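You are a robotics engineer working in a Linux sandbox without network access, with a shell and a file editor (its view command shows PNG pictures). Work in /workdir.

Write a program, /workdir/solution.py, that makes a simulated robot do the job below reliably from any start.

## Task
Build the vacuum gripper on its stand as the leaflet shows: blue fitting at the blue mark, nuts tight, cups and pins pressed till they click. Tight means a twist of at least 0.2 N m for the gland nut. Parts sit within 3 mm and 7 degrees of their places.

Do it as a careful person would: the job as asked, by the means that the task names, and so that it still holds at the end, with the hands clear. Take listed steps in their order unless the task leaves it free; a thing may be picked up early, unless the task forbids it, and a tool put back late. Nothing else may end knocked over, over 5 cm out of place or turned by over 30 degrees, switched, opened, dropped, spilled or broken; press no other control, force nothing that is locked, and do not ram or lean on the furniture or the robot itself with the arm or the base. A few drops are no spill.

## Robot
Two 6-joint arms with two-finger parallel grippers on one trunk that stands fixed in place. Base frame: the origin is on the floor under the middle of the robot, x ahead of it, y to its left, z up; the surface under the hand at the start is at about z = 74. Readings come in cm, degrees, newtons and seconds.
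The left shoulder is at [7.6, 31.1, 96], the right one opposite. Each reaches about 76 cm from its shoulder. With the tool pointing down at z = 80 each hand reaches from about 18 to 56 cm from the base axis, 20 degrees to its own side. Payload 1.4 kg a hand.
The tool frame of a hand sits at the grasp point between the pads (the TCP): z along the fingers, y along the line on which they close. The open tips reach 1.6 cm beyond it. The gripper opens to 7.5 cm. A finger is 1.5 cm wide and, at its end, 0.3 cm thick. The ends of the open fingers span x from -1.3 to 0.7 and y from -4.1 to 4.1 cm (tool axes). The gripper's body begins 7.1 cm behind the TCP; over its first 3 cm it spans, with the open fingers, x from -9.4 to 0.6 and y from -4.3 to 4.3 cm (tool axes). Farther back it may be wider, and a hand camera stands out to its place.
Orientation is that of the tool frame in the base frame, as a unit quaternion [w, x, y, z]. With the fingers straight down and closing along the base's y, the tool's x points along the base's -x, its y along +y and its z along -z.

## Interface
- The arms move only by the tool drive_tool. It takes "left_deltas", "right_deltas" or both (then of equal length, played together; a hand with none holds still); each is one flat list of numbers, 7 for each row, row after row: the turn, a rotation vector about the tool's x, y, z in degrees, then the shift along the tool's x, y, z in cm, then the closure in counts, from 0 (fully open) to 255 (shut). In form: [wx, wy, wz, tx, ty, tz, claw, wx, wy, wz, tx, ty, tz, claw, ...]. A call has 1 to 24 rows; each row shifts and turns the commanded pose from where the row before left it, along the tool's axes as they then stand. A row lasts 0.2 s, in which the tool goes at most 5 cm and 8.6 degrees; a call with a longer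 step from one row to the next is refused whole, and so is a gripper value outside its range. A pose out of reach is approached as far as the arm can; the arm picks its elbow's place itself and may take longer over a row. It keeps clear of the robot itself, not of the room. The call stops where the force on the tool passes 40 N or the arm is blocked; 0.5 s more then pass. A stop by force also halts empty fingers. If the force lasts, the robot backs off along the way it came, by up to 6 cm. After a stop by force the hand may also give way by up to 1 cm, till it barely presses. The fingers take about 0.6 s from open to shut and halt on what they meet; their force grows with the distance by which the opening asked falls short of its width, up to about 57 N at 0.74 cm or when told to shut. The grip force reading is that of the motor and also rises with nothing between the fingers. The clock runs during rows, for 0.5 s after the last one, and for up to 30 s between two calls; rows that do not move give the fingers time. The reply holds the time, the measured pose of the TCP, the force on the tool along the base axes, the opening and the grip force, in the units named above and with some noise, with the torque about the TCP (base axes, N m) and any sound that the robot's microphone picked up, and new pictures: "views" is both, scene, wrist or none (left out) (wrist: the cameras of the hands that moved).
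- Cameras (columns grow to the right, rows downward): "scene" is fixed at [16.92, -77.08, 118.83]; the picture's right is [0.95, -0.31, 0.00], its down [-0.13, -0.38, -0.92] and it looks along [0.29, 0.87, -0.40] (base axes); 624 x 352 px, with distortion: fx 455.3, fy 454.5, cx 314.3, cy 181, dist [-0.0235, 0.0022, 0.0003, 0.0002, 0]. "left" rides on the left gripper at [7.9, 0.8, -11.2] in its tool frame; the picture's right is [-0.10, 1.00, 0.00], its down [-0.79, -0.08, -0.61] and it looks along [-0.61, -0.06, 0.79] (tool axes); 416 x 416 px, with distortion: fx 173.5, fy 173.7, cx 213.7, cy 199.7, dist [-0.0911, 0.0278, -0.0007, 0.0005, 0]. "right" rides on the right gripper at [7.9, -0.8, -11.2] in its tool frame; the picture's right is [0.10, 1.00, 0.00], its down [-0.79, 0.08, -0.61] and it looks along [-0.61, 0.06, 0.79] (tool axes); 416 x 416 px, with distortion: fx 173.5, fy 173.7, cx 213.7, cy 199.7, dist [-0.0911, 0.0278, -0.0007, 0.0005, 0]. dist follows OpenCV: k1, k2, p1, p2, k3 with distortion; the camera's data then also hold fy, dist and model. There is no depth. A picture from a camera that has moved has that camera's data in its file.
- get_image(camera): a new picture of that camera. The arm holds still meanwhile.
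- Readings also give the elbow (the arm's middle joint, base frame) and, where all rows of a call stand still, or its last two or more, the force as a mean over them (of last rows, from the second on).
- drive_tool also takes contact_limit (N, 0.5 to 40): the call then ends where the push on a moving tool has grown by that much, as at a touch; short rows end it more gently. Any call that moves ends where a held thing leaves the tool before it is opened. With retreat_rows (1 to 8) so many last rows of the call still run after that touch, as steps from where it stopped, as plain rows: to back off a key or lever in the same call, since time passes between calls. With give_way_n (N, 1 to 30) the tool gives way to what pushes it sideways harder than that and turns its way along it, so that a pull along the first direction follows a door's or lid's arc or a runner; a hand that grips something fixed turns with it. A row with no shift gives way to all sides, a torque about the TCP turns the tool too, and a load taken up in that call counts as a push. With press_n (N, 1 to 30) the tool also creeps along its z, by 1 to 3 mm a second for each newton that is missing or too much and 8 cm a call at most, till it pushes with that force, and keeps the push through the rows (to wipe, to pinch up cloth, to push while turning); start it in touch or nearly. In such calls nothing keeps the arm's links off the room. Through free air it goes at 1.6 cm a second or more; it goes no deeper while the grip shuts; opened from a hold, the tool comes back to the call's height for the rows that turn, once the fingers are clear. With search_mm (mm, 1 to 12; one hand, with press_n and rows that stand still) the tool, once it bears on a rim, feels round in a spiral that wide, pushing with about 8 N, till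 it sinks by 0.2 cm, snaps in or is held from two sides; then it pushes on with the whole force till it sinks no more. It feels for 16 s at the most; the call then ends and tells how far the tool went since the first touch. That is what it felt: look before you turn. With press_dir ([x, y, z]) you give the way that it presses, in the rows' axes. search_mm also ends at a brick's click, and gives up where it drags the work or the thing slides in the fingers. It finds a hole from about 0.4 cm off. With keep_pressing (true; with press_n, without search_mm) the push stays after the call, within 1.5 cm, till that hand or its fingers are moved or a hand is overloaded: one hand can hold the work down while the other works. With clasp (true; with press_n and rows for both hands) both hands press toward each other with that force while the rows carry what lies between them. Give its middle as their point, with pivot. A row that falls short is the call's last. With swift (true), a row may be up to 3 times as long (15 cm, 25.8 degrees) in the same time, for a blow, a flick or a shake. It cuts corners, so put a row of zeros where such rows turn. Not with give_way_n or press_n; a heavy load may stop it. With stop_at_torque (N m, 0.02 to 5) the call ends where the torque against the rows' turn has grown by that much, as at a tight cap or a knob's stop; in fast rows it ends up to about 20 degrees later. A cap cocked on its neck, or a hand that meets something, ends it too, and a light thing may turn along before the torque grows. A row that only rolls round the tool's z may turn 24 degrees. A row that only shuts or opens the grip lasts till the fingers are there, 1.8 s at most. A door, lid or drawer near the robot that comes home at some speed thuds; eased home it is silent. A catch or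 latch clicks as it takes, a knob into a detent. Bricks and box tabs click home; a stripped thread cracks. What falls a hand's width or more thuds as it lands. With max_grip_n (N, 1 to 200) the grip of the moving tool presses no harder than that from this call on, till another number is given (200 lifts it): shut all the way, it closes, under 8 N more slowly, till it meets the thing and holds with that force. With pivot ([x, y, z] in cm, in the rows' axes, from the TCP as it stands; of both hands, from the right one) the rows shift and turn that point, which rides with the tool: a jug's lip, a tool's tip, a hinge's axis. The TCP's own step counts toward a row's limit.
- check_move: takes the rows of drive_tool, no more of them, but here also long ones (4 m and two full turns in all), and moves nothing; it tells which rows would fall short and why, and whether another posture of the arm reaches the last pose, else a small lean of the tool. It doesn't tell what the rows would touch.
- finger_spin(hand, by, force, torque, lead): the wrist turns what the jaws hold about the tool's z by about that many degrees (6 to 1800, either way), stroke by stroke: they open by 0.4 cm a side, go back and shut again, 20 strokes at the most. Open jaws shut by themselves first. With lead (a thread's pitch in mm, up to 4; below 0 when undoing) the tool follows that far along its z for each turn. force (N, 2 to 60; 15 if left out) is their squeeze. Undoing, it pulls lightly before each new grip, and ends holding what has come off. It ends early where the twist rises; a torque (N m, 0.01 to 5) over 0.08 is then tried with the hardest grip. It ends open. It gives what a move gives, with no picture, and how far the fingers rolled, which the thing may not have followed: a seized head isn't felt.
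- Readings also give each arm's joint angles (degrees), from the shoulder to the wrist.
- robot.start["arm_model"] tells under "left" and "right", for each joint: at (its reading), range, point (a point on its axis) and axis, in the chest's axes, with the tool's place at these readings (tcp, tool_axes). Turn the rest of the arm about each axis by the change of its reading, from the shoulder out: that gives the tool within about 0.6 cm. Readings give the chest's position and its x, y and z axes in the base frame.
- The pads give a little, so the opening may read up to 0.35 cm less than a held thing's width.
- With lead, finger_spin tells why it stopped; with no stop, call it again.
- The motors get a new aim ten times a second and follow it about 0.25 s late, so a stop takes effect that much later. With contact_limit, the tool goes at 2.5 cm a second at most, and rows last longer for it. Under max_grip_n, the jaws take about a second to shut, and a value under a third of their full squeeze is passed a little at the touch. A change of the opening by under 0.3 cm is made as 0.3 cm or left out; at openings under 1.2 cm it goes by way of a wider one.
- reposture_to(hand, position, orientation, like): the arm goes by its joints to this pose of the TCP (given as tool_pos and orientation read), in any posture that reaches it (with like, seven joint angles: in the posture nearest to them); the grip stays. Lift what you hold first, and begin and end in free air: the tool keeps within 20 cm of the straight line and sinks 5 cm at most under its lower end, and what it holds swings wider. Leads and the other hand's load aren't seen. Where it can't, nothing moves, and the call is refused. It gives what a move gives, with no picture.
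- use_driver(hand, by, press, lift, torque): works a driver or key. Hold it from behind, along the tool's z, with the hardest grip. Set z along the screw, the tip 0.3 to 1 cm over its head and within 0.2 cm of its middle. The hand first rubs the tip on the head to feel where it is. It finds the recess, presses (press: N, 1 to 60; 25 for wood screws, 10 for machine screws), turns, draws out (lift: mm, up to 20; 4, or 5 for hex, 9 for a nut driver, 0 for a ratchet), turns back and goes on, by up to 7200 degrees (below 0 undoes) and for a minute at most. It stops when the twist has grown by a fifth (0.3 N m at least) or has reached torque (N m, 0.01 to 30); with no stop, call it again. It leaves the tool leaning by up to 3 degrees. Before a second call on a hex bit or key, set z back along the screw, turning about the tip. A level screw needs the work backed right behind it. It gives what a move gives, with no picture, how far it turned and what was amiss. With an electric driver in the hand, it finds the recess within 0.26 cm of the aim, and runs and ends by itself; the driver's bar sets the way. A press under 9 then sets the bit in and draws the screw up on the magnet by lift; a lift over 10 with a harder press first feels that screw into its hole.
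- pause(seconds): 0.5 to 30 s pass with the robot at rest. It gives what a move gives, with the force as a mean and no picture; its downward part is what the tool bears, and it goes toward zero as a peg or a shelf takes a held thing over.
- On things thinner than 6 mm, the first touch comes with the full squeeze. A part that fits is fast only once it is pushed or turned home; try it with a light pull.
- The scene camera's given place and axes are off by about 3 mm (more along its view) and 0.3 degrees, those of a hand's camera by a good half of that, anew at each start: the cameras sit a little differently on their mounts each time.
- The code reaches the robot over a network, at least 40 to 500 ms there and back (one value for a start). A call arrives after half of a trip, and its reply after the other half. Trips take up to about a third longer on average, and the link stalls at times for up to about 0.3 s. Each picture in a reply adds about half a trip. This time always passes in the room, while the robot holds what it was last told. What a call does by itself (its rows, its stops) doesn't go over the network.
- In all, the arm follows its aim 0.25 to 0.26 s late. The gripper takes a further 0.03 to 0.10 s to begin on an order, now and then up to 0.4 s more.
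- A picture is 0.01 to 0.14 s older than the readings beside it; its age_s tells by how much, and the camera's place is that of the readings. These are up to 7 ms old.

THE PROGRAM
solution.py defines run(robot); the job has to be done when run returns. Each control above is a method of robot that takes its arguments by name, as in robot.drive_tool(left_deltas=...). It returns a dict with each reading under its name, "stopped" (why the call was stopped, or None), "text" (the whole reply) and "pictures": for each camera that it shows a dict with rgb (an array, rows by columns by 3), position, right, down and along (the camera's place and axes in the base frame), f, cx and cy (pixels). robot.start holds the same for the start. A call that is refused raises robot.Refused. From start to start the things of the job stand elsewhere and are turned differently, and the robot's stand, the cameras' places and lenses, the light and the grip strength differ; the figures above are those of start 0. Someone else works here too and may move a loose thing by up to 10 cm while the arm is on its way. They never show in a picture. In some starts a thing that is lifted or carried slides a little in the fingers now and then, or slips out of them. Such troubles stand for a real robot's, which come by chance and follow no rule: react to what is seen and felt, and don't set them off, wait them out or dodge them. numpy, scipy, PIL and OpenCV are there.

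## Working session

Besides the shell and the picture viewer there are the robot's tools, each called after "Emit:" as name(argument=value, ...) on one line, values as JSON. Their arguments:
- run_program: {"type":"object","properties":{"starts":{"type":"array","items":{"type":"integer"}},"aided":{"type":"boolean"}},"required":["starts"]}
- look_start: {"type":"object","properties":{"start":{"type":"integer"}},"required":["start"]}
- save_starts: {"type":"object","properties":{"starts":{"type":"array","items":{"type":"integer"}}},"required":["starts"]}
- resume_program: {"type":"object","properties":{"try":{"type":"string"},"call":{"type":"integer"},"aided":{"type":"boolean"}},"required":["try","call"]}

Start 0 reads:
clock: 0.0
left_tool_pos: [25.38, 46.63, 98.62]
left_orientation: [-0.005, -0.004, 1.0, 0.001]
left_ft_force: [1.4, -0.3, 1.1]
left_wrist_torque: [-0.01, -0.02, -0.01]
left_gripper_width: 7.5
left_grasp_force: 0.0
left_joint angles: [-34.8, 4.3, 0.0, 98.9, 77.2, 90.4, -34.3]
left_elbow: [9.3, 32.31, 122.29]
right_tool_pos: [31.85, -9.95, 96.75]
right_orientation: [0.0, -0.004, 1.0, 0.005]
right_ft_force: [-0.9, 0.0, -0.1]
right_wrist_torque: [0.01, 0.03, -0.02]
right_gripper_width: 7.5
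right_grasp_force: 0.1
right_joint angles: [33.4, 19.8, 0.0, 84.0, 75.8, 89.5, 32.9]
right_elbow: [15.12, -24.01, 120.79]
chest position: [-0.01, -0.0, 96.0]
chest axes: [[1.0, 0.0, 0.0], [0.0, 1.0, 0.0], [0.0, 0.0, 1.0]]
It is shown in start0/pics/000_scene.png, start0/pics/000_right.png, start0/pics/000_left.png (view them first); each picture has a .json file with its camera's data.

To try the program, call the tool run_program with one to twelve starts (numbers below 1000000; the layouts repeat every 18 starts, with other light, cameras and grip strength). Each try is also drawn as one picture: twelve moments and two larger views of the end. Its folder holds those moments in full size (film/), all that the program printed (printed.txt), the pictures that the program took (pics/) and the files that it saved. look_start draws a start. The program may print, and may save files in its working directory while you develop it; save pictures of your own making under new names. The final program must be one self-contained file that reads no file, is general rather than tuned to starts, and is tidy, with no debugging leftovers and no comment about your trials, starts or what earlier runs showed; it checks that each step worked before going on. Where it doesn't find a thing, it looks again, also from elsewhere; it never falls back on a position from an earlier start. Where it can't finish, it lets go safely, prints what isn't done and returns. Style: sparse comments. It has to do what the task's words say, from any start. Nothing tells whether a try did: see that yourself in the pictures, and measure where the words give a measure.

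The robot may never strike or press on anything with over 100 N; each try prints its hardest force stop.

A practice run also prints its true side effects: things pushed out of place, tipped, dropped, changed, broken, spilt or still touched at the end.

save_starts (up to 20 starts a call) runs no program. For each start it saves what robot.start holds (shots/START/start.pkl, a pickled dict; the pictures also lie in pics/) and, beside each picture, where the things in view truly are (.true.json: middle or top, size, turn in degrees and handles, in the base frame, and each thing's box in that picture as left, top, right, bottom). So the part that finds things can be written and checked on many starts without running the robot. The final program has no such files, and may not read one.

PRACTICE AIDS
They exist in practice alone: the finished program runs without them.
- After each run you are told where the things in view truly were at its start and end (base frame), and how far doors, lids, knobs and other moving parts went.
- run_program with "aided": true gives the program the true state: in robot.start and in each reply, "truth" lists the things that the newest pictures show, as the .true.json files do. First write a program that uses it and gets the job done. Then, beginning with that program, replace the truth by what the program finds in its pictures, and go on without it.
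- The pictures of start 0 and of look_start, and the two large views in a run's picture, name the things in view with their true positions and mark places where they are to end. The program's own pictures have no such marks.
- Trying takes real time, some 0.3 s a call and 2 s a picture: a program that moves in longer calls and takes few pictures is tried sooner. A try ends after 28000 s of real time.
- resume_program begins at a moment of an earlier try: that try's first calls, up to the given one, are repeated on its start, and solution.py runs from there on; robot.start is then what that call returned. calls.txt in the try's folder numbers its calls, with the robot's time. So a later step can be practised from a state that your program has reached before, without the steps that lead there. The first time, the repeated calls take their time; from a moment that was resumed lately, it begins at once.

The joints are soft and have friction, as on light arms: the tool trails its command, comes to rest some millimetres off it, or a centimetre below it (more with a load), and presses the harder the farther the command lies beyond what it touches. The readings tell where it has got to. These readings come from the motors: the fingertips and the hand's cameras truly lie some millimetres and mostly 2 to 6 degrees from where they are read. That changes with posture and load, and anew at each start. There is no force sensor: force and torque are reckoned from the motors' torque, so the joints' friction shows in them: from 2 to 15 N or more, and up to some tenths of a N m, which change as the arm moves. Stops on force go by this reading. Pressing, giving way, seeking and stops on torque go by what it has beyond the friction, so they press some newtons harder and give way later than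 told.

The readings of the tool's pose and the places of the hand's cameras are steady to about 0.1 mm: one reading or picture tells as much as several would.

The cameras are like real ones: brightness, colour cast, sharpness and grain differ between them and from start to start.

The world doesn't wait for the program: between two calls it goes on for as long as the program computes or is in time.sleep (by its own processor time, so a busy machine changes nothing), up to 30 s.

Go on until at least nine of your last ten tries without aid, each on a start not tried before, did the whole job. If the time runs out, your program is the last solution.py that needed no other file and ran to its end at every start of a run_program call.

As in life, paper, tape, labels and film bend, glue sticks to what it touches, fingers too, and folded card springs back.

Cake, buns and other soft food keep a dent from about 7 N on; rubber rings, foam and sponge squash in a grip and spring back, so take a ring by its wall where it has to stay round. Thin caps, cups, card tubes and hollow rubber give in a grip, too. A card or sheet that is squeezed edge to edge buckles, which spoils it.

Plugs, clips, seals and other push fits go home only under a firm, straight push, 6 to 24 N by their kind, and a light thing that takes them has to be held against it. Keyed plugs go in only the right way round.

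```bash
cd /workdir; ls -laR . | head -50; cat start0/pics/*.json; nproc; free -g; python3 -c "import cv2,scipy,numpy,sys;print(cv2.__version__,scipy.__version__,numpy.__version__,sys.version)"
```

```text
.:
total 16
drwxr-xr-x  4 agent agent 4096 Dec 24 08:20 .
drwxr-xr-x 22 root  root  4096 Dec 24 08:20 ..
drwxr-xr-x  2 agent agent 4096 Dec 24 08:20 pics
drwxr-xr-x  3 agent agent 4096 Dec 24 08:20 start0

./pics:
total 8
drwxr-xr-x 2 agent agent 4096 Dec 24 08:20 .
drwxr-xr-x 4 agent agent 4096 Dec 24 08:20 ..

./start0:
total 12
drwxr-xr-x 3 agent agent 4096 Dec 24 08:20 .
drwxr-xr-x 4 agent agent 4096 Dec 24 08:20 ..
drwxr-xr-x 2 agent agent 4096 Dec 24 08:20 pics

./start0/pics:
total 836
drwxr-xr-x 2 agent agent   4096 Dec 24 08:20 .
drwxr-xr-x 3 agent agent   4096 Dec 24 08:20 ..
-rw-r--r-- 1 agent agent    277 Jan  1  1970 000_left.json
-rw-r--r-- 1 agent agent 225647 Jan  1  1970 000_left.png
-rw-r--r-- 1 agent agent    275 Jan  1  1970 000_right.json
-rw-r--r-- 1 agent agent 266772 Jan  1  1970 000_right.png
-rw-r--r-- 1 agent agent    275 Jan  1  1970 000_scene.json
-rw-r--r-- 1 agent agent 333267 Jan  1  1970 000_scene.png
{"position": [17.59, 47.32, 109.95], "right": [0.0868, 0.9962, -0.0024], "down": [0.7943, -0.0677, 0.6037], "along": [0.6013, -0.0542, -0.7973], "f": 173.5, "cx": 213.7, "cy": 199.7, "fy": 173.7, "dist": [-0.0911, 0.0278, -0.0007, 0.0005, 0], "model": "radial", "age_s": 0.041}{"position": [23.97, -10.89, 108.02], "right": [-0.1076, 0.9942, 0.007], "down": [0.7868, 0.0808, 0.6119], "along": [0.6078, 0.0714, -0.7909], "f": 173.5, "cx": 213.7, "cy": 199.7, "fy": 173.7, "dist": [-0.0911, 0.0278, -0.0007, 0.0005, 0], "model": "radial", "age_s": 0.031}{"position": [16.92, -77.08, 118.83], "right": [0.9498, -0.3128, 0.0], "down": [-0.1257, -0.3818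, -0.9157], "along": [0.2864, 0.8697, -0.4019], "f": 455.3, "cx": 314.3, "cy": 181.0, "fy": 454.5, "dist": [-0.0235, 0.0022, 0.0003, 0.0002, 0], "model": "radial", "age_s": 0.029}2
               total        used        free      shared  buff/cache   available
Mem:               3           0           3           0           0           3
Swap:              0           0           0
4.12.0 1.16.1 2.3.5 3.13.15 (main, Aug  5 2026, 12:25:43) [GCC 15.3.0]
```

View /workdir/start0/pics/000_scene.png

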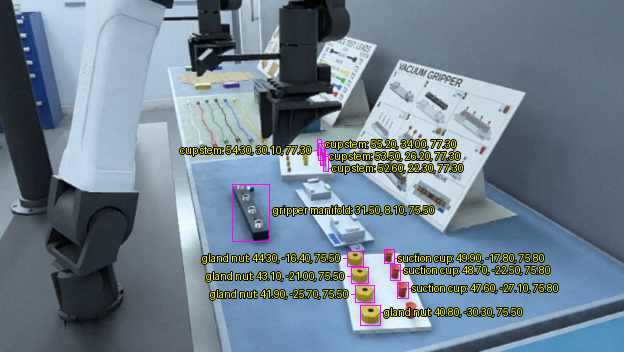

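View /workdir/start0/pics/000_right.png

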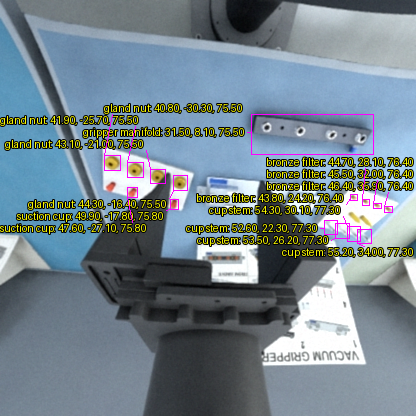

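View /workdir/start0/pics/000_left.png

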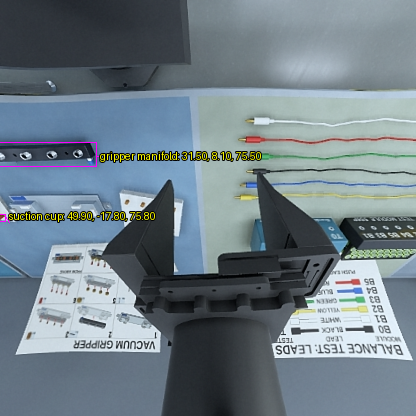

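Emit:
save_starts(starts=[0,1,2,3,4,5,6,7,8,9,10,11,12,13,14,15,16,17])

```text
shots/0: start.pkl, pics/000_scene.true.json, pics/000_right.true.json, pics/000_left.true.json
shots/1: start.pkl, pics/000_scene.true.json, pics/000_right.true.json, pics/000_left.true.json
shots/2: start.pkl, pics/000_scene.true.json, pics/000_right.true.json, pics/000_left.true.json
shots/3: start.pkl, pics/000_scene.true.json, pics/000_right.true.json, pics/000_left.true.json
shots/4: start.pkl, pics/000_scene.true.json, pics/000_right.true.json, pics/000_left.true.json
shots/5: start.pkl, pics/000_scene.true.json, pics/000_right.true.json, pics/000_left.true.json
shots/6: start.pkl, pics/000_scene.true.json, pics/000_right.true.json, pics/000_left.true.json
shots/7: start.pkl, pics/000_scene.true.json, pics/000_right.true.json, pics/000_left.true.json
shots/8: start.pkl, pics/000_scene.true.json, pics/000_right.true.json, pics/000_left.true.json
shots/9: start.pkl, pics/000_scene.true.json, pics/000_right.true.json, pics/000_left.true.json
shots/10: start.pkl, pics/000_scene.true.json, pics/000_right.true.json, pics/000_left.true.json
shots/11: start.pkl, pics/000_scene.true.json, pics/000_right.true.json, pics/000_left.true.json
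shots/12: start.pkl, pics/000_scene.true.json, pics/000_right.true.json, pics/000_left.true.json
shots/13: start.pkl, pics/000_scene.true.json, pics/000_right.true.json, pics/000_left.true.json
shots/14: start.pkl, pics/000_scene.true.json, pics/000_right.true.json, pics/000_left.true.json
shots/15: start.pkl, pics/000_scene.true.json, pics/000_right.true.json, pics/000_left.true.json
shots/16: start.pkl, pics/000_scene.true.json, pics/000_right.true.json, pics/000_left.true.json
shots/17: start.pkl, pics/000_scene.true.json, pics/000_right.true.json, pics/000_left.true.json
```

Emit:
look_start(start=1)

```text
clock: 0.0
left_tool_pos: [32.4, 26.61, 102.29]
left_orientation: [0.003, 0.003, 1.0, -0.003]
left_ft_force: [-1.4, 0.0, -1.2]
left_wrist_torque: [0.0, -0.03, -0.01]
left_gripper_width: 7.51
left_grasp_force: 0.1
left_joint angles: [6.2, 8.6, 0.0, 85.5, 85.4, 89.8, 5.9]
left_elbow: [11.9, 29.41, 122.11]
right_tool_pos: [27.15, -3.62, 96.75]
right_orientation: [0.003, -0.005, 1.0, 0.003]
right_ft_force: [-0.5, -0.1, 0.4]
right_wrist_torque: [-0.03, -0.01, -0.02]
right_gripper_width: 7.51
right_grasp_force: 0.0
right_joint angles: [46.0, 20.7, 0.0, 82.8, 76.1, 90.0, 45.4]
right_elbow: [13.87, -21.82, 120.69]
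chest position: [-0.01, 0.02, 95.99]
chest axes: [[1.0, 0.0004, 0.0], [-0.0004, 1.0, 0.0], [0.0, 0.0, 1.0]]
pictures: runs/002_start1/pics/000_scene.png, runs/002_start1/pics/000_right.png, runs/002_start1/pics/000_left.png
```

```bash
cd /workdir; ls shots/0 shots/0/pics; cat shots/0/pics/000_scene.true.json; echo; cat shots/0/pics/000_right.true.json; python3 -c "
import pickle
d=pickle.load(open('shots/0/start.pkl','rb'))
for k,v in d.items():
    if k!='pictures': print(k,':',v)
for k,v in d['pictures'].items(): print(k,{a:b for a,b in v.items() if a!='rgb'})
"
```

```text
shots/0:
pics
start.pkl

shots/0/pics:
000_left.json
000_left.png
000_left.true.json
000_right.json
000_right.png
000_right.true.json
000_scene.json
000_scene.png
000_scene.true.json
{"time_s": 0.0, "things": [{"name": "gripper manifold", "centre": [31.5, 8.1, 75.5], "size": [22.4, 4.7, 3.0], "yaw": 91.0, "tilt": 0, "foot_top_z": [74.0, 77.0], "box": [232, 184, 269, 241]}, {"name": "bronze filter", "centre": [46.4, 35.9, 76.4], "size": [0.9, 0.9, 1.2], "yaw": -102.0, "tilt": 0, "foot_top_z": [75.8, 77.0]}, {"name": "cup stem", "centre": [55.2, 34.0, 77.3], "size": [1.4, 1.4, 5.3], "yaw": -102.0, "tilt": 0, "foot_top_z": [74.7, 80.0], "box": [317, 139, 321, 155]}, {"name": "bronze filter", "centre": [45.5, 32.0, 76.4], "size": [0.9, 0.9, 1.2], "yaw": -102.0, "tilt": 0, "foot_top_z": [75.8, 77.0]}, {"name": "cup stem", "centre": [54.3, 30.1, 77.3], "size": [1.4, 1.4, 5.3], "yaw": -102.0, "tilt": 0, "foot_top_z": [74.7, 80.0], "box": [318, 143, 324, 160]}, {"name": "bronze filter", "centre": [44.7, 28.1, 76.4], "size": [0.9, 0.9, 1.2], "yaw": -102.0, "tilt": 0, "foot_top_z": [75.8, 77.0]}, {"name": "cup stem", "centre": [53.5, 26.2, 77.3], "size": [1.4, 1.4, 5.3], "yaw": -102.0, "tilt": 0, "foot_top_z":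 [74.7, 80.0], "box": [320, 149, 325, 165]}, {"name": "bronze filter", "centre": [43.8, 24.2, 76.4], "size": [0.9, 0.9, 1.2], "yaw": -102.0, "tilt": 0, "foot_top_z": [75.8, 77.0]}, {"name": "cup stem", "centre": [52.6, 22.3, 77.3], "size": [1.4, 1.4, 5.3], "yaw": -102.0, "tilt": 0, "foot_top_z": [74.7, 80.0], "box": [323, 154, 328, 171]}, {"name": "gland nut", "centre": [44.3, -16.4, 75.5], "size": [2.6, 2.6, 1.4], "yaw": -104.0, "tilt": 0, "foot_top_z": [74.8, 76.2], "box": [347, 251, 363, 266]}, {"name": "suction cup", "centre": [49.9, -17.8, 75.8], "size": [1.6, 1.6, 2.0], "yaw": -104.0, "tilt": 0, "foot_top_z": [74.8, 76.8], "box": [384, 249, 394, 263]}, {"name": "gland nut", "centre": [43.1, -21.0, 75.5], "size": [2.6, 2.6, 1.4], "yaw": -104.0, "tilt": 0, "foot_top_z": [74.8, 76.2], "box": [351, 267, 368, 283]}, {"name": "suction cup", "centre": [48.7, -22.5, 75.8], "size": [1.6, 1.6, 2.0], "yaw": -104.0, "tilt": 0, "foot_top_z": [74.8, 76.8], "box": [390, 264, 400, 280]}, {"name": "gland nut", "centre": [41.9, -25.7, 75.5], "size": [2.6, 2.6, 1.4], "yaw": -104.0, "tilt": 0, "foot_top_z": [74.8, 76.2], "box": [355, 285, 374, 302]}, {"name": "suction cup", "centre": [47.6, -27.1, 75.8], "size": [1.6, 1.6, 2.0], "yaw": -104.0, "tilt": 0, "foot_top_z": [74.8, 76.8], "box": [397, 282, 408, 298]}, {"name": "gland nut", "centre": [40.8, -30.3, 75.5], "size": [2.6, 2.6, 1.4], "yaw": -104.0, "tilt": 0, "foot_top_z": [74.8, 76.2], "box": [360, 305, 380, 325]}]}
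{"time_s": 0.0, "things": [{"name": "gripper manifold", "centre": [31.5, 8.1, 75.5], "size": [22.4, 4.7, 3.0], "yaw": 91.0, "tilt": 0, "foot_top_z": [74.0, 77.0], "box": [251, 114, 373, 154]}, {"name": "bronze filter", "centre": [46.4, 35.9, 76.4], "size": [0.9, 0.9, 1.2], "yaw": -102.0, "tilt": 0, "foot_top_z": [75.8, 77.0], "box": [384, 206, 392, 212]}, {"name": "cup stem", "centre": [55.2, 34.0, 77.3], "size": [1.4, 1.4, 5.3], "yaw": -102.0, "tilt": 0, "foot_top_z": [74.7, 80.0], "box": [357, 229, 371, 243]}, {"name": "bronze filter", "centre": [45.5, 32.0, 76.4], "size": [0.9, 0.9, 1.2], "yaw": -102.0, "tilt": 0, "foot_top_z": [75.8, 77.0], "box": [373, 203, 381, 208]}, {"name": "cup stem", "centre": [54.3, 30.1, 77.3], "size": [1.4, 1.4, 5.3], "yaw": -102.0, "tilt": 0, "foot_top_z": [74.7, 80.0], "box": [347, 226, 360, 241]}, {"name": "bronze filter", "centre": [44.7, 28.1, 76.4], "size": [0.9, 0.9, 1.2], "yaw": -102.0, "tilt": 0, "foot_top_z": [75.8, 77.0], "box": [362, 199, 369, 205]}, {"name": "cup stem", "centre": [53.5, 26.2, 77.3], "size": [1.4, 1.4, 5.3], "yaw": -102.0, "tilt": 0, "foot_top_z": [74.7, 80.0], "box": [335, 223, 349, 238]}, {"name": "bronze filter", "centre": [43.8, 24.2, 76.4], "size": [0.9, 0.9, 1.2], "yaw": -102.0, "tilt": 0, "foot_top_z": [75.8, 77.0], "box": [350, 194, 357, 200]}, {"name": "cup stem", "centre": [52.6, 22.3, 77.3], "size": [1.4, 1.4, 5.3], "yaw": -102.0, "tilt": 0, "foot_top_z": [74.7, 80.0], "box": [324, 220, 337, 234]}, {"name": "gland nut", "centre": [44.3, -16.4, 75.5], "size": [2.6, 2.6, 1.4], "yaw": -104.0, "tilt": 0, "foot_top_z": [74.8, 76.2], "box": [173, 175, 187, 190]}, {"name": "suction cup", "centre": [49.9, -17.8, 75.8], "size": [1.6, 1.6, 2.0], "yaw": -104.0, "tilt": 0, "foot_top_z": [74.8, 76.8], "box": [170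, 199, 178, 209]}, {"name": "gland nut", "centre": [43.1, -21.0, 75.5], "size": [2.6, 2.6, 1.4], "yaw": -104.0, "tilt": 0, "foot_top_z": [74.8, 76.2], "box": [150, 169, 165, 183]}, {"name": "suction cup", "centre": [48.7, -22.5, 75.8], "size": [1.6, 1.6, 2.0], "yaw": -104.0, "tilt": 0, "foot_top_z": [74.8, 76.8]}, {"name": "gland nut", "centre": [41.9, -25.7, 75.5], "size": [2.6, 2.6, 1.4], "yaw": -104.0, "tilt": 0, "foot_top_z": [74.8, 76.2], "box": [127, 162, 143, 177]}, {"name": "suction cup", "centre": [47.6, -27.1, 75.8], "size": [1.6, 1.6, 2.0], "yaw": -104.0, "tilt": 0, "foot_top_z": [74.8, 76.8], "box": [127, 187, 137, 197]}, {"name": "gland nut", "centre": [40.8, -30.3, 75.5], "size": [2.6, 2.6, 1.4], "yaw": -104.0, "tilt": 0, "foot_top_z": [74.8, 76.2], "box": [104, 155, 120, 170]}]}stopped : None
text : clock: 0.0
left_tool_pos: [25.38, 46.63, 98.62]
left_orientation: [-0.005, -0.004, 1.0, 0.001]
left_ft_force: [1.4, -0.3, 1.1]
left_wrist_torque: [-0.01, -0.02, -0.01]
left_gripper_width: 7.5
left_grasp_force: 0.0
left_joint angles: [-34.8, 4.3, 0.0, 98.9, 77.2, 90.4, -34.3]
left_elbow: [9.3, 32.31, 122.29]
right_tool_pos: [31.85, -9.95, 96.75]
right_orientation: [0.0, -0.004, 1.0, 0.005]
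right_ft_force: [-0.9, 0.0, -0.1]
right_wrist_torque: [0.01, 0.03, -0.02]
right_gripper_width: 7.5
right_grasp_force: 0.1
right_joint angles: [33.4, 19.8, 0.0, 84.0, 75.8, 89.5, 32.9]
right_elbow: [15.12, -24.01, 120.79]
chest position: [-0.01, -0.0, 96.0]
chest axes: [[1.0, 0.0, 0.0], [0.0, 1.0, 0.0], [0.0, 0.0, 1.0]]
clock : 0.0
left_tool_pos : [25.38, 46.63, 98.62]
left_orientation : [-0.005, -0.004, 1.0, 0.001]
left_ft_force : [1.4, -0.3, 1.1]
left_wrist_torque : [-0.01, -0.02, -0.01]
left_gripper_width : 7.5
left_grasp_force : 0.0
left_joint angles : [-34.8, 4.3, 0.0, 98.9, 77.2, 90.4, -34.3]
left_elbow : [9.3, 32.31, 122.29]
right_tool_pos : [31.85, -9.95, 96.75]
right_orientation : [0.0, -0.004, 1.0, 0.005]
right_ft_force : [-0.9, 0.0, -0.1]
right_wrist_torque : [0.01, 0.03, -0.02]
right_gripper_width : 7.5
right_grasp_force : 0.1
right_joint angles : [33.4, 19.8, 0.0, 84.0, 75.8, 89.5, 32.9]
right_elbow : [15.12, -24.01, 120.79]
chest position : [-0.01, -0.0, 96.0]
chest axes : [[1.0, 0.0, 0.0], [0.0, 1.0, 0.0], [0.0, 0.0, 1.0]]
arm_model : {'left': {'at': [-34.8, 4.31, 0.0, 98.86, 77.24, 90.4, -34.25], 'range': [[-148.0, 173.0], [-88.0, 118.0], [0.0, 0.0], [2.0, 175.0], [-88.0, 88.0], [2.0, 178.0], [-118.0, 118.0]], 'point': [[6.0, 30.0, -4.09], [7.64, 31.14, 0.0], [7.64, 31.14, 0.0], [9.27, 32.27, 26.33], [29.98, 46.67, 26.58], [33.18, 48.89, 19.16], [29.9, 46.65, 15.65]], 'axis': [[0.0, 0.0, -1.0], [-0.5708, 0.8211, 0.0], [0.0, 0.0, 0.0], [-0.5708, 0.8211, 0.0], [-0.5708, 0.8211, 0.0], [0.8211, 0.5708, -0.0072], [0.0099, -0.0016, 1.0]], 'slides': [False, False, False, False, False, False, False], 'tcp': [25.37, 46.62, 2.6], 'tool_axes': [[-0.9999, -0.0096, 0.0099], [-0.0095, 1.0, 0.0017], [-0.0099, 0.0016, -1.0]]}, 'right': {'at': [33.38, 19.83, 0.0, 84.03, 75.83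, 89.52, 32.85], 'range': [[-148.0, 173.0], [-88.0, 118.0], [0.0, 0.0], [2.0, 175.0], [-88.0, 88.0], [2.0, 178.0], [-118.0, 118.0]], 'point': [[6.0, -30.0, -4.09], [7.67, -28.9, 0.0], [7.67, -28.9, 0.0], [15.15, -23.97, 24.83], [36.21, -10.09, 24.79], [39.54, -7.9, 17.41], [36.24, -10.04, 13.86]], 'axis': [[0.0, 0.0, 1.0], [-0.5502, 0.835, 0.0], [0.0, 0.0, 0.0], [-0.5502, 0.835, 0.0], [-0.5502, 0.835, 0.0], [-0.835, -0.5502, -0.0055], [0.0, 0.0101, -1.0]], 'slides': [False, False, False, False, False, False, False], 'tcp': [31.84, -9.95, 0.76], 'tool_axes': [[-1.0, -0.0092, 0.0], [-0.0092, 0.9999, 0.0101], [0.0, 0.0101, -1.0]]}}
scene {'position': array([ 16.92, -77.08, 118.83]), 'right': array([ 0.9498, -0.3128,  0.    ]), 'down': array([-0.1257, -0.3818, -0.9157]), 'along': array([ 0.2864,  0.8697, -0.4019]), 'f': 455.3, 'cx': 314.3, 'cy': 181.0, 'fy': 454.5, 'dist': array([-0.0235,  0.0022,  0.0003,  0.0002,  0.    ]), 'model': 'radial', 'age_s': 0.029}
right {'position': array([ 23.97, -10.89, 108.02]), 'right': array([-0.1076,  0.9942,  0.007 ]), 'down': array([0.7868, 0.0808, 0.6119]), 'along': array([ 0.6078,  0.0714, -0.7909]), 'f': 173.5, 'cx': 213.7, 'cy': 199.7, 'fy': 173.7, 'dist': array([-0.0911,  0.0278, -0.0007,  0.0005,  0.    ]), 'model': 'radial', 'age_s': 0.031}
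left {'position': array([ 17.59,  47.32, 109.95]), 'right': array([ 0.0868,  0.9962, -0.0024]), 'down': array([ 0.7943, -0.0677,  0.6037]), 'along': array([ 0.6013, -0.0542, -0.7973]), 'f': 173.5, 'cx': 213.7, 'cy': 199.7, 'fy': 173.7, 'dist': array([-0.0911,  0.0278, -0.0007,  0.0005,  0.    ]), 'model': 'radial', 'age_s': 0.041}
```

View /workdir/runs/002_start1/pics/000_scene.png

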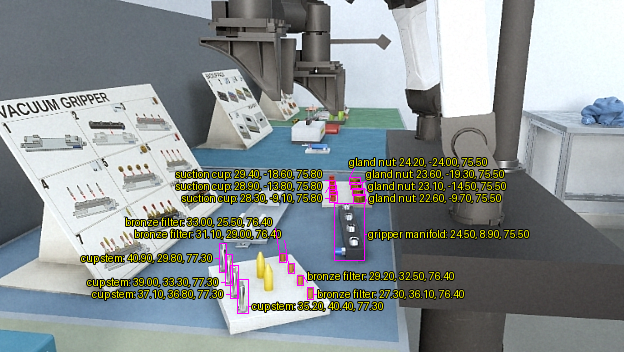

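```bash
cd /workdir; mkdir -p v; cat > mont.py <<'E'
import cv2,numpy as np,sys
def mont(files,cols,out,scale=1):
    ims=[cv2.imread(f) if isinstance(f,str) else f for f in files]
    ims=[cv2.resize(i,None,fx=scale,fy=scale,interpolation=cv2.INTER_CUBIC) for i in ims]
    h=max(i.shape[0] for i in ims);w=max(i.shape[1] for i in ims)
    rows=(len(ims)+cols-1)//cols
    M=np.zeros((rows*h,cols*w,3),np.uint8)
    for k,i in enumerate(ims):
        M[k//cols*h:k//cols*h+i.shape[0],k%cols*w:k%cols*w+i.shape[1]]=i
    cv2.imwrite(out,M)
if __name__=='__main__':
    mont(sys.argv[4:],int(sys.argv[2]),sys.argv[1],float(sys.argv[3]))
E
python3 mont.py v/a.png 3 1 shots/{0,1,2,3,4,5,6,7,8}/pics/000_scene.png; python3 mont.py v/b.png 3 1 shots/{9,10,11,12,13,14,15,16,17}/pics/000_scene.png
python3 - <<'E'
import json,pickle
for s in range(18):
    T={}
    for c in ['scene','left','right']:
        for t in json.load(open(f'/workdir/shots/{s}/pics/000_{c}.true.json'))['things']:
            T[(t['name'],tuple(t.get('centre',t.get('top',[]))))]=t
    d=pickle.load(open(f'/workdir/shots/{s}/start.pkl','rb'))
    print('==',s,d['left_tool_pos'],d['right_tool_pos'],d['pictures']['scene']['position'],d['pictures']['scene']['f'],d['pictures']['left']['f'],d['pictures']['left']['rgb'].shape,d['chest position'])
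    names=sorted(set(k[0] for k in T))
    for n in names:
        L=[t for k,t in T.items() if k[0]==n]
        print('  ',n,len(L),L[0]['size'],L[0]['yaw'],L[0]['foot_top_z'],[tuple(t['centre'][:2]) for t in L])
E
```

```text
== 0 [25.38, 46.63, 98.62] [31.85, -9.95, 96.75] [ 16.92 -77.08 118.83] 455.3 173.5 (416, 416, 3) [-0.01, -0.0, 96.0]
   bronze filter 4 [0.9, 0.9, 1.2] -102.0 [75.8, 77.0] [(46.4, 35.9), (45.5, 32.0), (44.7, 28.1), (43.8, 24.2)]
   cup stem 4 [1.4, 1.4, 5.3] -102.0 [74.7, 80.0] [(55.2, 34.0), (54.3, 30.1), (53.5, 26.2), (52.6, 22.3)]
   gland nut 4 [2.6, 2.6, 1.4] -104.0 [74.8, 76.2] [(44.3, -16.4), (43.1, -21.0), (41.9, -25.7), (40.8, -30.3)]
   gripper manifold 1 [22.4, 4.7, 3.0] 91.0 [74.0, 77.0] [(31.5, 8.1)]
   suction cup 3 [1.6, 1.6, 2.0] -104.0 [74.8, 76.8] [(49.9, -17.8), (48.7, -22.5), (47.6, -27.1)]
== 1 [32.4, 26.61, 102.29] [27.15, -3.62, 96.75] [ 20.01  90.61 106.8 ] 468.9 173.5 (416, 416, 3) [-0.01, 0.02, 95.99]
   bronze filter 4 [0.9, 0.9, 1.2] -61.0 [75.8, 77.0] [(27.3, 36.1), (29.2, 32.5), (31.1, 29.0), (33.0, 25.5)]
   cup stem 4 [1.4, 1.4, 5.3] -61.0 [74.7, 80.0] [(35.2, 40.4), (37.1, 36.8), (39.0, 33.3), (40.9, 29.8)]
   gland nut 4 [2.6, 2.6, 1.4] -83.0 [74.8, 76.2] [(22.6, -9.7), (23.1, -14.5), (23.6, -19.3), (24.2, -24.0)]
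   gripper manifold 1 [22.4, 4.7, 3.0] 98.0 [74.0, 77.0] [(24.5, 8.9)]
   suction cup 3 [1.6, 1.6, 2.0] -83.0 [74.8, 76.8] [(28.3, -9.1), (28.9, -13.8), (29.4, -18.6)]
== 2 [32.35, 9.2, 96.7] [34.42, -19.48, 96.71] [ 11.88  -7.59 175.58] 416.6 173.5 (416, 416, 3) [-0.03, -0.0, 95.99]
   bronze filter 4 [0.9, 0.9, 1.2] -98.0 [75.8, 77.0] [(22.8, 30.8), (22.3, 26.8), (21.7, 22.8), (21.2, 18.9)]
   cup stem 4 [1.4, 1.4, 5.3] -98.0 [74.7, 80.0] [(31.7, 29.5), (31.2, 25.5), (30.6, 21.6), (30.1, 17.6)]
   gland nut 4 [2.6, 2.6, 1.4] -93.0 [74.8, 76.2] [(30.0, -11.5), (29.7, -16.3), (29.4, -21.1), (29.2, -25.8)]
   gripper manifold 1 [22.4, 4.7, 3.0] -91.0 [74.0, 77.0] [(50.8, -15.8)]
   suction cup 3 [1.6, 1.6, 2.0] -93.0 [74.8, 76.8] [(35.8, -11.8), (35.5, -16.6), (35.2, -21.4)]
== 3 [27.13, 44.63, 101.2] [24.91, -47.52, 101.93] [ 15.14  -9.91 183.35] 389.8 173.5 (416, 416, 3) [-0.0, -0.0, 96.0]
   bronze filter 2 [0.9, 0.9, 1.2] -105.0 [75.8, 77.0] [(35.4, 24.3), (34.4, 20.5)]
   centring pin 1 [1.2, 1.2, 5.0] -105.0 [74.6, 79.6] [(40.8, 27.0)]
   cup stem 4 [1.4, 1.4, 5.3] -105.0 [74.7, 80.0] [(46.2, 29.7), (45.1, 25.9), (44.1, 22.0), (43.1, 18.1)]
   gland nut 4 [2.6, 2.6, 1.4] -94.0 [74.8, 76.2] [(51.7, -23.0), (51.4, -27.8), (51.0, -32.6), (50.6, -37.3)]
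   gripper manifold 1 [22.4, 4.7, 3.0] 48.0 [74.0, 77.0] [(32.0, 3.7)]
   suction cup 4 [1.6, 1.6, 2.0] -94.0 [74.8, 76.8] [(57.5, -23.4), (57.1, -28.2), (56.8, -33.0), (56.4, -37.8)]
== 4 [30.03, 15.1, 96.72] [26.92, -5.51, 96.68] [  7.62 -67.55 136.86] 468.9 173.5 (416, 416, 3) [-0.01, -0.01, 96.01]
   bronze filter 4 [0.9, 0.9, 1.2] -91.0 [75.8, 77.0] [(22.4, 36.5), (22.3, 32.5), (22.3, 28.5), (22.3, 24.5)]
   cup stem 4 [1.4, 1.4, 5.3] -91.0 [74.7, 80.0] [(31.4, 36.4), (31.3, 32.4), (31.3, 28.4), (31.3, 24.4)]
   gland nut 4 [2.6, 2.6, 1.4] -97.0 [74.8, 76.2] [(40.1, -13.6), (39.5, -18.3), (38.9, -23.1), (38.3, -27.8)]
   gripper manifold 1 [22.4, 4.7, 3.0] 85.0 [74.0, 77.0] [(23.7, 8.6)]
   suction cup 3 [1.6, 1.6, 2.0] -97.0 [74.8, 76.8] [(45.8, -14.3), (45.2, -19.0), (44.6, -23.8)]
== 5 [25.54, 10.06, 101.27] [32.24, -8.86, 96.75] [ 13.23 -68.4  139.64] 442.0 173.5 (416, 416, 3) [-0.0, 0.01, 96.01]
   bronze filter 4 [0.9, 0.9, 1.2] -109.0 [75.8, 77.0] [(34.2, 40.3), (32.9, 36.5), (31.6, 32.7), (30.3, 28.9)]
   cup stem 4 [1.4, 1.4, 5.3] -109.0 [74.7, 80.0] [(42.7, 37.4), (41.4, 33.6), (40.1, 29.8), (38.8, 26.0)]
   gland nut 4 [2.6, 2.6, 1.4] -76.0 [74.8, 76.2] [(36.7, -18.3), (37.9, -22.9), (39.0, -27.6), (40.1, -32.3)]
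   gripper manifold 1 [22.4, 4.7, 3.0] -60.0 [74.0, 77.0] [(25.1, 4.5)]
   suction cup 3 [1.6, 1.6, 2.0] -76.0 [74.8, 76.8] [(42.4, -16.9), (43.5, -21.6), (44.6, -26.2)]
== 6 [26.82, 6.05, 96.75] [35.69, -22.09, 96.74] [ 15.13  28.74 175.28] 468.9 173.5 (416, 416, 3) [-0.01, 0.01, 96.0]
   bronze filter 4 [0.9, 0.9, 1.2] -128.0 [75.8, 77.0] [(41.2, 34.5), (38.7, 31.4), (36.3, 28.2), (33.8, 25.1)]
   cup stem 4 [1.4, 1.4, 5.3] -128.0 [74.7, 80.0] [(48.3, 29.0), (45.8, 25.8), (43.3, 22.7), (40.9, 19.5)]
   gland nut 4 [2.6, 2.6, 1.4] -97.0 [74.8, 76.2] [(49.6, -21.9), (48.9, -26.6), (48.3, -31.4), (47.7, -36.2)]
   gripper manifold 1 [22.4, 4.7, 3.0] 93.0 [74.0, 77.0] [(31.0, -8.0)]
   suction cup 3 [1.6, 1.6, 2.0] -97.0 [74.8, 76.8] [(55.3, -22.6), (54.7, -27.4), (54.1, -32.2)]
== 7 [31.06, 12.42, 96.74] [26.33, -7.25, 100.13] [ 30.43  88.16 115.13] 468.9 173.5 (416, 416, 3) [0.01, -0.02, 96.01]
   bronze filter 4 [0.9, 0.9, 1.2] -64.0 [75.8, 77.0] [(20.8, 33.8), (22.6, 30.2), (24.3, 26.6), (26.1, 23.0)]
   cup stem 4 [1.4, 1.4, 5.3] -64.0 [74.7, 80.0] [(28.9, 37.7), (30.7, 34.1), (32.4, 30.5), (34.2, 26.9)]
   gland nut 4 [2.6, 2.6, 1.4] -90.0 [74.8, 76.2] [(40.4, -16.8), (40.5, -21.6), (40.5, -26.4), (40.6, -31.2)]
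   gripper manifold 1 [22.4, 4.7, 3.0] 93.0 [74.0, 77.0] [(27.9, -3.1)]
   suction cup 3 [1.6, 1.6, 2.0] -90.0 [74.8, 76.8] [(46.2, -16.7), (46.3, -21.5), (46.3, -26.3)]
== 8 [31.85, 10.66, 96.71] [24.68, -47.86, 100.3] [-13.09  51.65 187.3 ] 468.9 173.5 (416, 416, 3) [0.01, 0.01, 95.99]
   bronze filter 4 [0.9, 0.9, 1.2] -93.0 [75.8, 77.0] [(33.7, 29.7), (33.5, 25.7), (33.4, 21.7), (33.2, 17.7)]
   cup stem 4 [1.4, 1.4, 5.3] -93.0 [74.7, 80.0] [(42.7, 29.3), (42.5, 25.3), (42.4, 21.3), (42.2, 17.3)]
   gland nut 4 [2.6, 2.6, 1.4] -90.0 [74.8, 76.2] [(53.0, -23.6), (53.1, -28.4), (53.1, -33.2), (53.1, -38.0)]
   gripper manifold 1 [22.4, 4.7, 3.0] 100.0 [74.0, 77.0] [(31.7, 1.2)]
   suction cup 3 [1.6, 1.6, 2.0] -90.0 [74.8, 76.8] [(58.8, -23.6), (58.9, -28.4), (58.9, -33.2)]
== 9 [29.02, 16.49, 102.32] [31.71, -10.53, 96.75] [  1.47  83.16 110.87] 439.7 173.5 (416, 416, 3) [-0.0, -0.01, 96.01]
   bronze filter 4 [0.9, 0.9, 1.2] -123.0 [75.8, 77.0] [(33.9, 42.5), (31.7, 39.1), (29.6, 35.7), (27.4, 32.4)]
   cup stem 4 [1.4, 1.4, 5.3] -123.0 [74.7, 80.0] [(41.5, 37.6), (39.3, 34.2), (37.1, 30.8), (34.9, 27.5)]
   gland nut 4 [2.6, 2.6, 1.4] -58.0 [74.8, 76.2] [(28.0, -15.0), (30.5, -19.1), (33.1, -23.2), (35.6, -27.2)]
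   gripper manifold 1 [22.4, 4.7, 3.0] -59.0 [74.0, 77.0] [(31.3, 8.5)]
   suction cup 3 [1.6, 1.6, 2.0] -58.0 [74.8, 76.8] [(32.9, -11.9), (35.4, -16.0), (38.0, -20.1)]
== 10 [24.59, 47.34, 101.42] [30.89, -13.38, 96.76] [ 14.   -56.89 145.61] 432.2 173.5 (416, 416, 3) [-0.01, -0.0, 96.0]
   bronze filter 4 [0.9, 0.9, 1.2] -54.0 [75.8, 77.0] [(30.5, 25.1), (32.9, 21.9), (35.2, 18.7), (37.6, 15.4)]
   cup stem 4 [1.4, 1.4, 5.3] -54.0 [74.7, 80.0] [(37.8, 30.4), (40.2, 27.2), (42.5, 24.0), (44.9, 20.7)]
   gland nut 4 [2.6, 2.6, 1.4] -68.0 [74.8, 76.2] [(34.1, -13.2), (35.9, -17.6), (37.7, -22.1), (39.4, -26.6)]
   gripper manifold 1 [22.4, 4.7, 3.0] -87.0 [74.0, 77.0] [(59.4, 11.3)]
   suction cup 3 [1.6, 1.6, 2.0] -68.0 [74.8, 76.8] [(39.5, -11.0), (41.3, -15.5), (43.1, -20.0)]
== 11 [26.32, 45.83, 96.5] [29.87, -14.9, 96.72] [ -9.65  15.45 208.93] 468.9 173.5 (416, 416, 3) [-0.0, -0.02, 96.02]
   bronze filter 3 [0.9, 0.9, 1.2] -119.0 [75.8, 77.0] [(49.4, 28.5), (47.5, 25.0), (43.6, 18.0)]
   cup stem 4 [1.4, 1.4, 5.3] -119.0 [74.7, 80.0] [(57.3, 24.1), (55.4, 20.6), (53.4, 17.1), (51.5, 13.6)]
   gland nut 4 [2.6, 2.6, 1.4] -71.0 [74.8, 76.2] [(32.2, -20.0), (33.7, -24.5), (35.3, -29.0), (36.8, -33.6)]
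   gripper manifold 1 [22.4, 4.7, 3.0] -70.0 [74.0, 77.0] [(29.3, 17.0)]
   suction cup 4 [1.6, 1.6, 2.0] -71.0 [74.8, 76.8] [(37.7, -18.1), (39.2, -22.6), (40.8, -27.2), (42.3, -31.7)]
== 12 [31.31, 12.07, 96.72] [29.85, -15.01, 99.53] [ 14.88  67.65 134.53] 468.9 173.5 (416, 416, 3) [-0.0, -0.0, 96.0]
   bronze filter 4 [0.9, 0.9, 1.2] -93.0 [75.8, 77.0] [(43.9, 31.8), (43.6, 27.9), (43.4, 23.9), (43.2, 19.9)]
   cup stem 4 [1.4, 1.4, 5.3] -93.0 [74.7, 80.0] [(52.9, 31.3), (52.6, 27.3), (52.4, 23.3), (52.2, 19.4)]
   gland nut 4 [2.6, 2.6, 1.4] -112.0 [74.8, 76.2] [(39.1, -21.1), (37.3, -25.6), (35.5, -30.0), (33.7, -34.5)]
   gripper manifold 1 [22.4, 4.7, 3.0] 69.0 [74.0, 77.3] [(37.0, -5.0)]
   suction cup 3 [1.6, 1.6, 2.0] -112.0 [74.8, 76.8] [(44.5, -23.3), (42.7, -27.7), (40.9, -32.2)]
== 13 [29.16, 16.58, 101.35] [26.32, -45.64, 101.78] [ 13.93 -37.44 174.06] 412.3 173.5 (416, 416, 3) [-0.01, 0.01, 96.0]
   bronze filter 4 [0.9, 0.9, 1.2] -85.0 [75.8, 77.0] [(21.2, 33.6), (21.6, 29.6), (21.9, 25.6), (22.3, 21.6)]
   cup stem 4 [1.4, 1.4, 5.3] -85.0 [74.7, 80.0] [(30.2, 34.3), (30.5, 30.3), (30.9, 26.4), (31.2, 22.4)]
   gland nut 4 [2.6, 2.6, 1.4] -69.0 [74.8, 76.2] [(37.3, -18.1), (39.0, -22.5), (40.7, -27.0), (42.4, -31.5)]
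   gripper manifold 1 [22.4, 4.7, 3.0] 90.0 [74.0, 77.0] [(29.5, -1.2)]
   suction cup 3 [1.6, 1.6, 2.0] -69.0 [74.8, 76.8] [(42.7, -16.0), (44.4, -20.5), (46.1, -25.0)]
== 14 [22.86, 49.52, 96.69] [31.98, -9.06, 96.8] [ 23.73  95.16 106.17] 468.9 173.5 (416, 416, 3) [0.01, -0.02, 95.99]
   bronze filter 4 [0.9, 0.9, 1.2] -54.0 [75.8, 77.0] [(48.6, 39.4), (50.9, 36.1), (53.3, 32.9), (55.7, 29.7)]
   cup stem 4 [1.4, 1.4, 5.3] -54.0 [74.7, 80.0] [(55.8, 44.7), (58.2, 41.5), (60.5, 38.3), (62.9, 35.0)]
   gland nut 4 [2.6, 2.6, 1.4] -101.0 [74.8, 76.2] [(41.5, -11.2), (40.5, -15.9), (39.6, -20.6), (38.6, -25.3)]
   gripper manifold 1 [22.4, 4.7, 3.0] 129.0 [74.0, 77.0] [(41.5, 14.5)]
   suction cup 3 [1.6, 1.6, 2.0] -101.0 [74.8, 76.8] [(47.2, -12.3), (46.2, -17.0), (45.3, -21.7)]
== 15 [35.97, 24.71, 96.72] [29.2, -40.74, 98.89] [ 23.74  91.11 111.83] 466.1 173.5 (416, 416, 3) [0.0, -0.02, 96.0]
   bronze filter 4 [0.9, 0.9, 1.2] -98.0 [75.8, 77.0] [(40.4, 46.6), (39.9, 42.7), (39.4, 38.7), (38.8, 34.7)]
   cup stem 4 [1.4, 1.4, 5.3] -98.0 [74.7, 80.0] [(49.4, 45.4), (48.8, 41.4), (48.3, 37.5), (47.7, 33.5)]
   gland nut 4 [2.6, 2.6, 1.4] -62.0 [74.8, 76.2] [(35.4, -6.8), (37.6, -11.0), (39.9, -15.3), (42.1, -19.5)]
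   gripper manifold 1 [22.4, 4.7, 3.0] 93.0 [74.0, 77.0] [(60.6, 12.2)]
   suction cup 3 [1.6, 1.6, 2.0] -62.0 [74.8, 76.8] [(40.5, -4.1), (42.8, -8.3), (45.0, -12.6)]
== 16 [22.19, 50.4, 99.2] [27.19, -2.62, 96.78] [-11.82 -94.65 118.31] 468.9 173.5 (416, 416, 3) [0.0, -0.01, 95.99]
   bronze filter 3 [0.9, 0.9, 1.2] -74.0 [75.8, 77.0] [(43.7, 45.3), (44.8, 41.4), (46.0, 37.6)]
   cup stem 4 [1.4, 1.4, 5.3] -74.0 [74.7, 80.0] [(52.4, 47.8), (53.5, 44.0), (54.6, 40.1), (55.7, 36.3)]
   gland nut 4 [2.6, 2.6, 1.4] -85.0 [74.8, 76.2] [(36.3, -9.1), (36.7, -13.9), (37.1, -18.6), (37.5, -23.4)]
   gripper manifold 1 [22.4, 4.7, 3.0] -101.0 [74.0, 77.0] [(40.9, 8.8)]
   suction cup 4 [1.6, 1.6, 2.0] -85.0 [74.8, 76.8] [(42.0, -8.6), (42.4, -13.4), (42.9, -18.1), (43.3, -22.9)]
== 17 [28.68, 41.72, 96.71] [31.34, -24.07, 96.71] [ -3.95 -82.94 106.51] 456.0 173.5 (416, 416, 3) [-0.0, -0.02, 96.01]
   bronze filter 4 [0.9, 0.9, 1.2] -89.0 [75.8, 77.0] [(38.7, 24.8), (38.8, 20.8), (38.9, 16.8), (39.0, 12.8)]
   cup stem 4 [1.4, 1.4, 5.3] -89.0 [74.7, 80.0] [(47.7, 25.1), (47.8, 21.1), (47.9, 17.1), (48.0, 13.1)]
   gland nut 4 [2.6, 2.6, 1.4] -108.0 [74.8, 76.2] [(34.6, -26.2), (33.1, -30.8), (31.6, -35.3), (30.1, -39.9)]
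   gripper manifold 1 [22.4, 4.7, 3.0] 46.0 [74.0, 77.0] [(26.2, -1.6)]
   suction cup 3 [1.6, 1.6, 2.0] -108.0 [74.8, 76.8] [(40.1, -28.0), (38.6, -32.6), (37.1, -37.1)]
```

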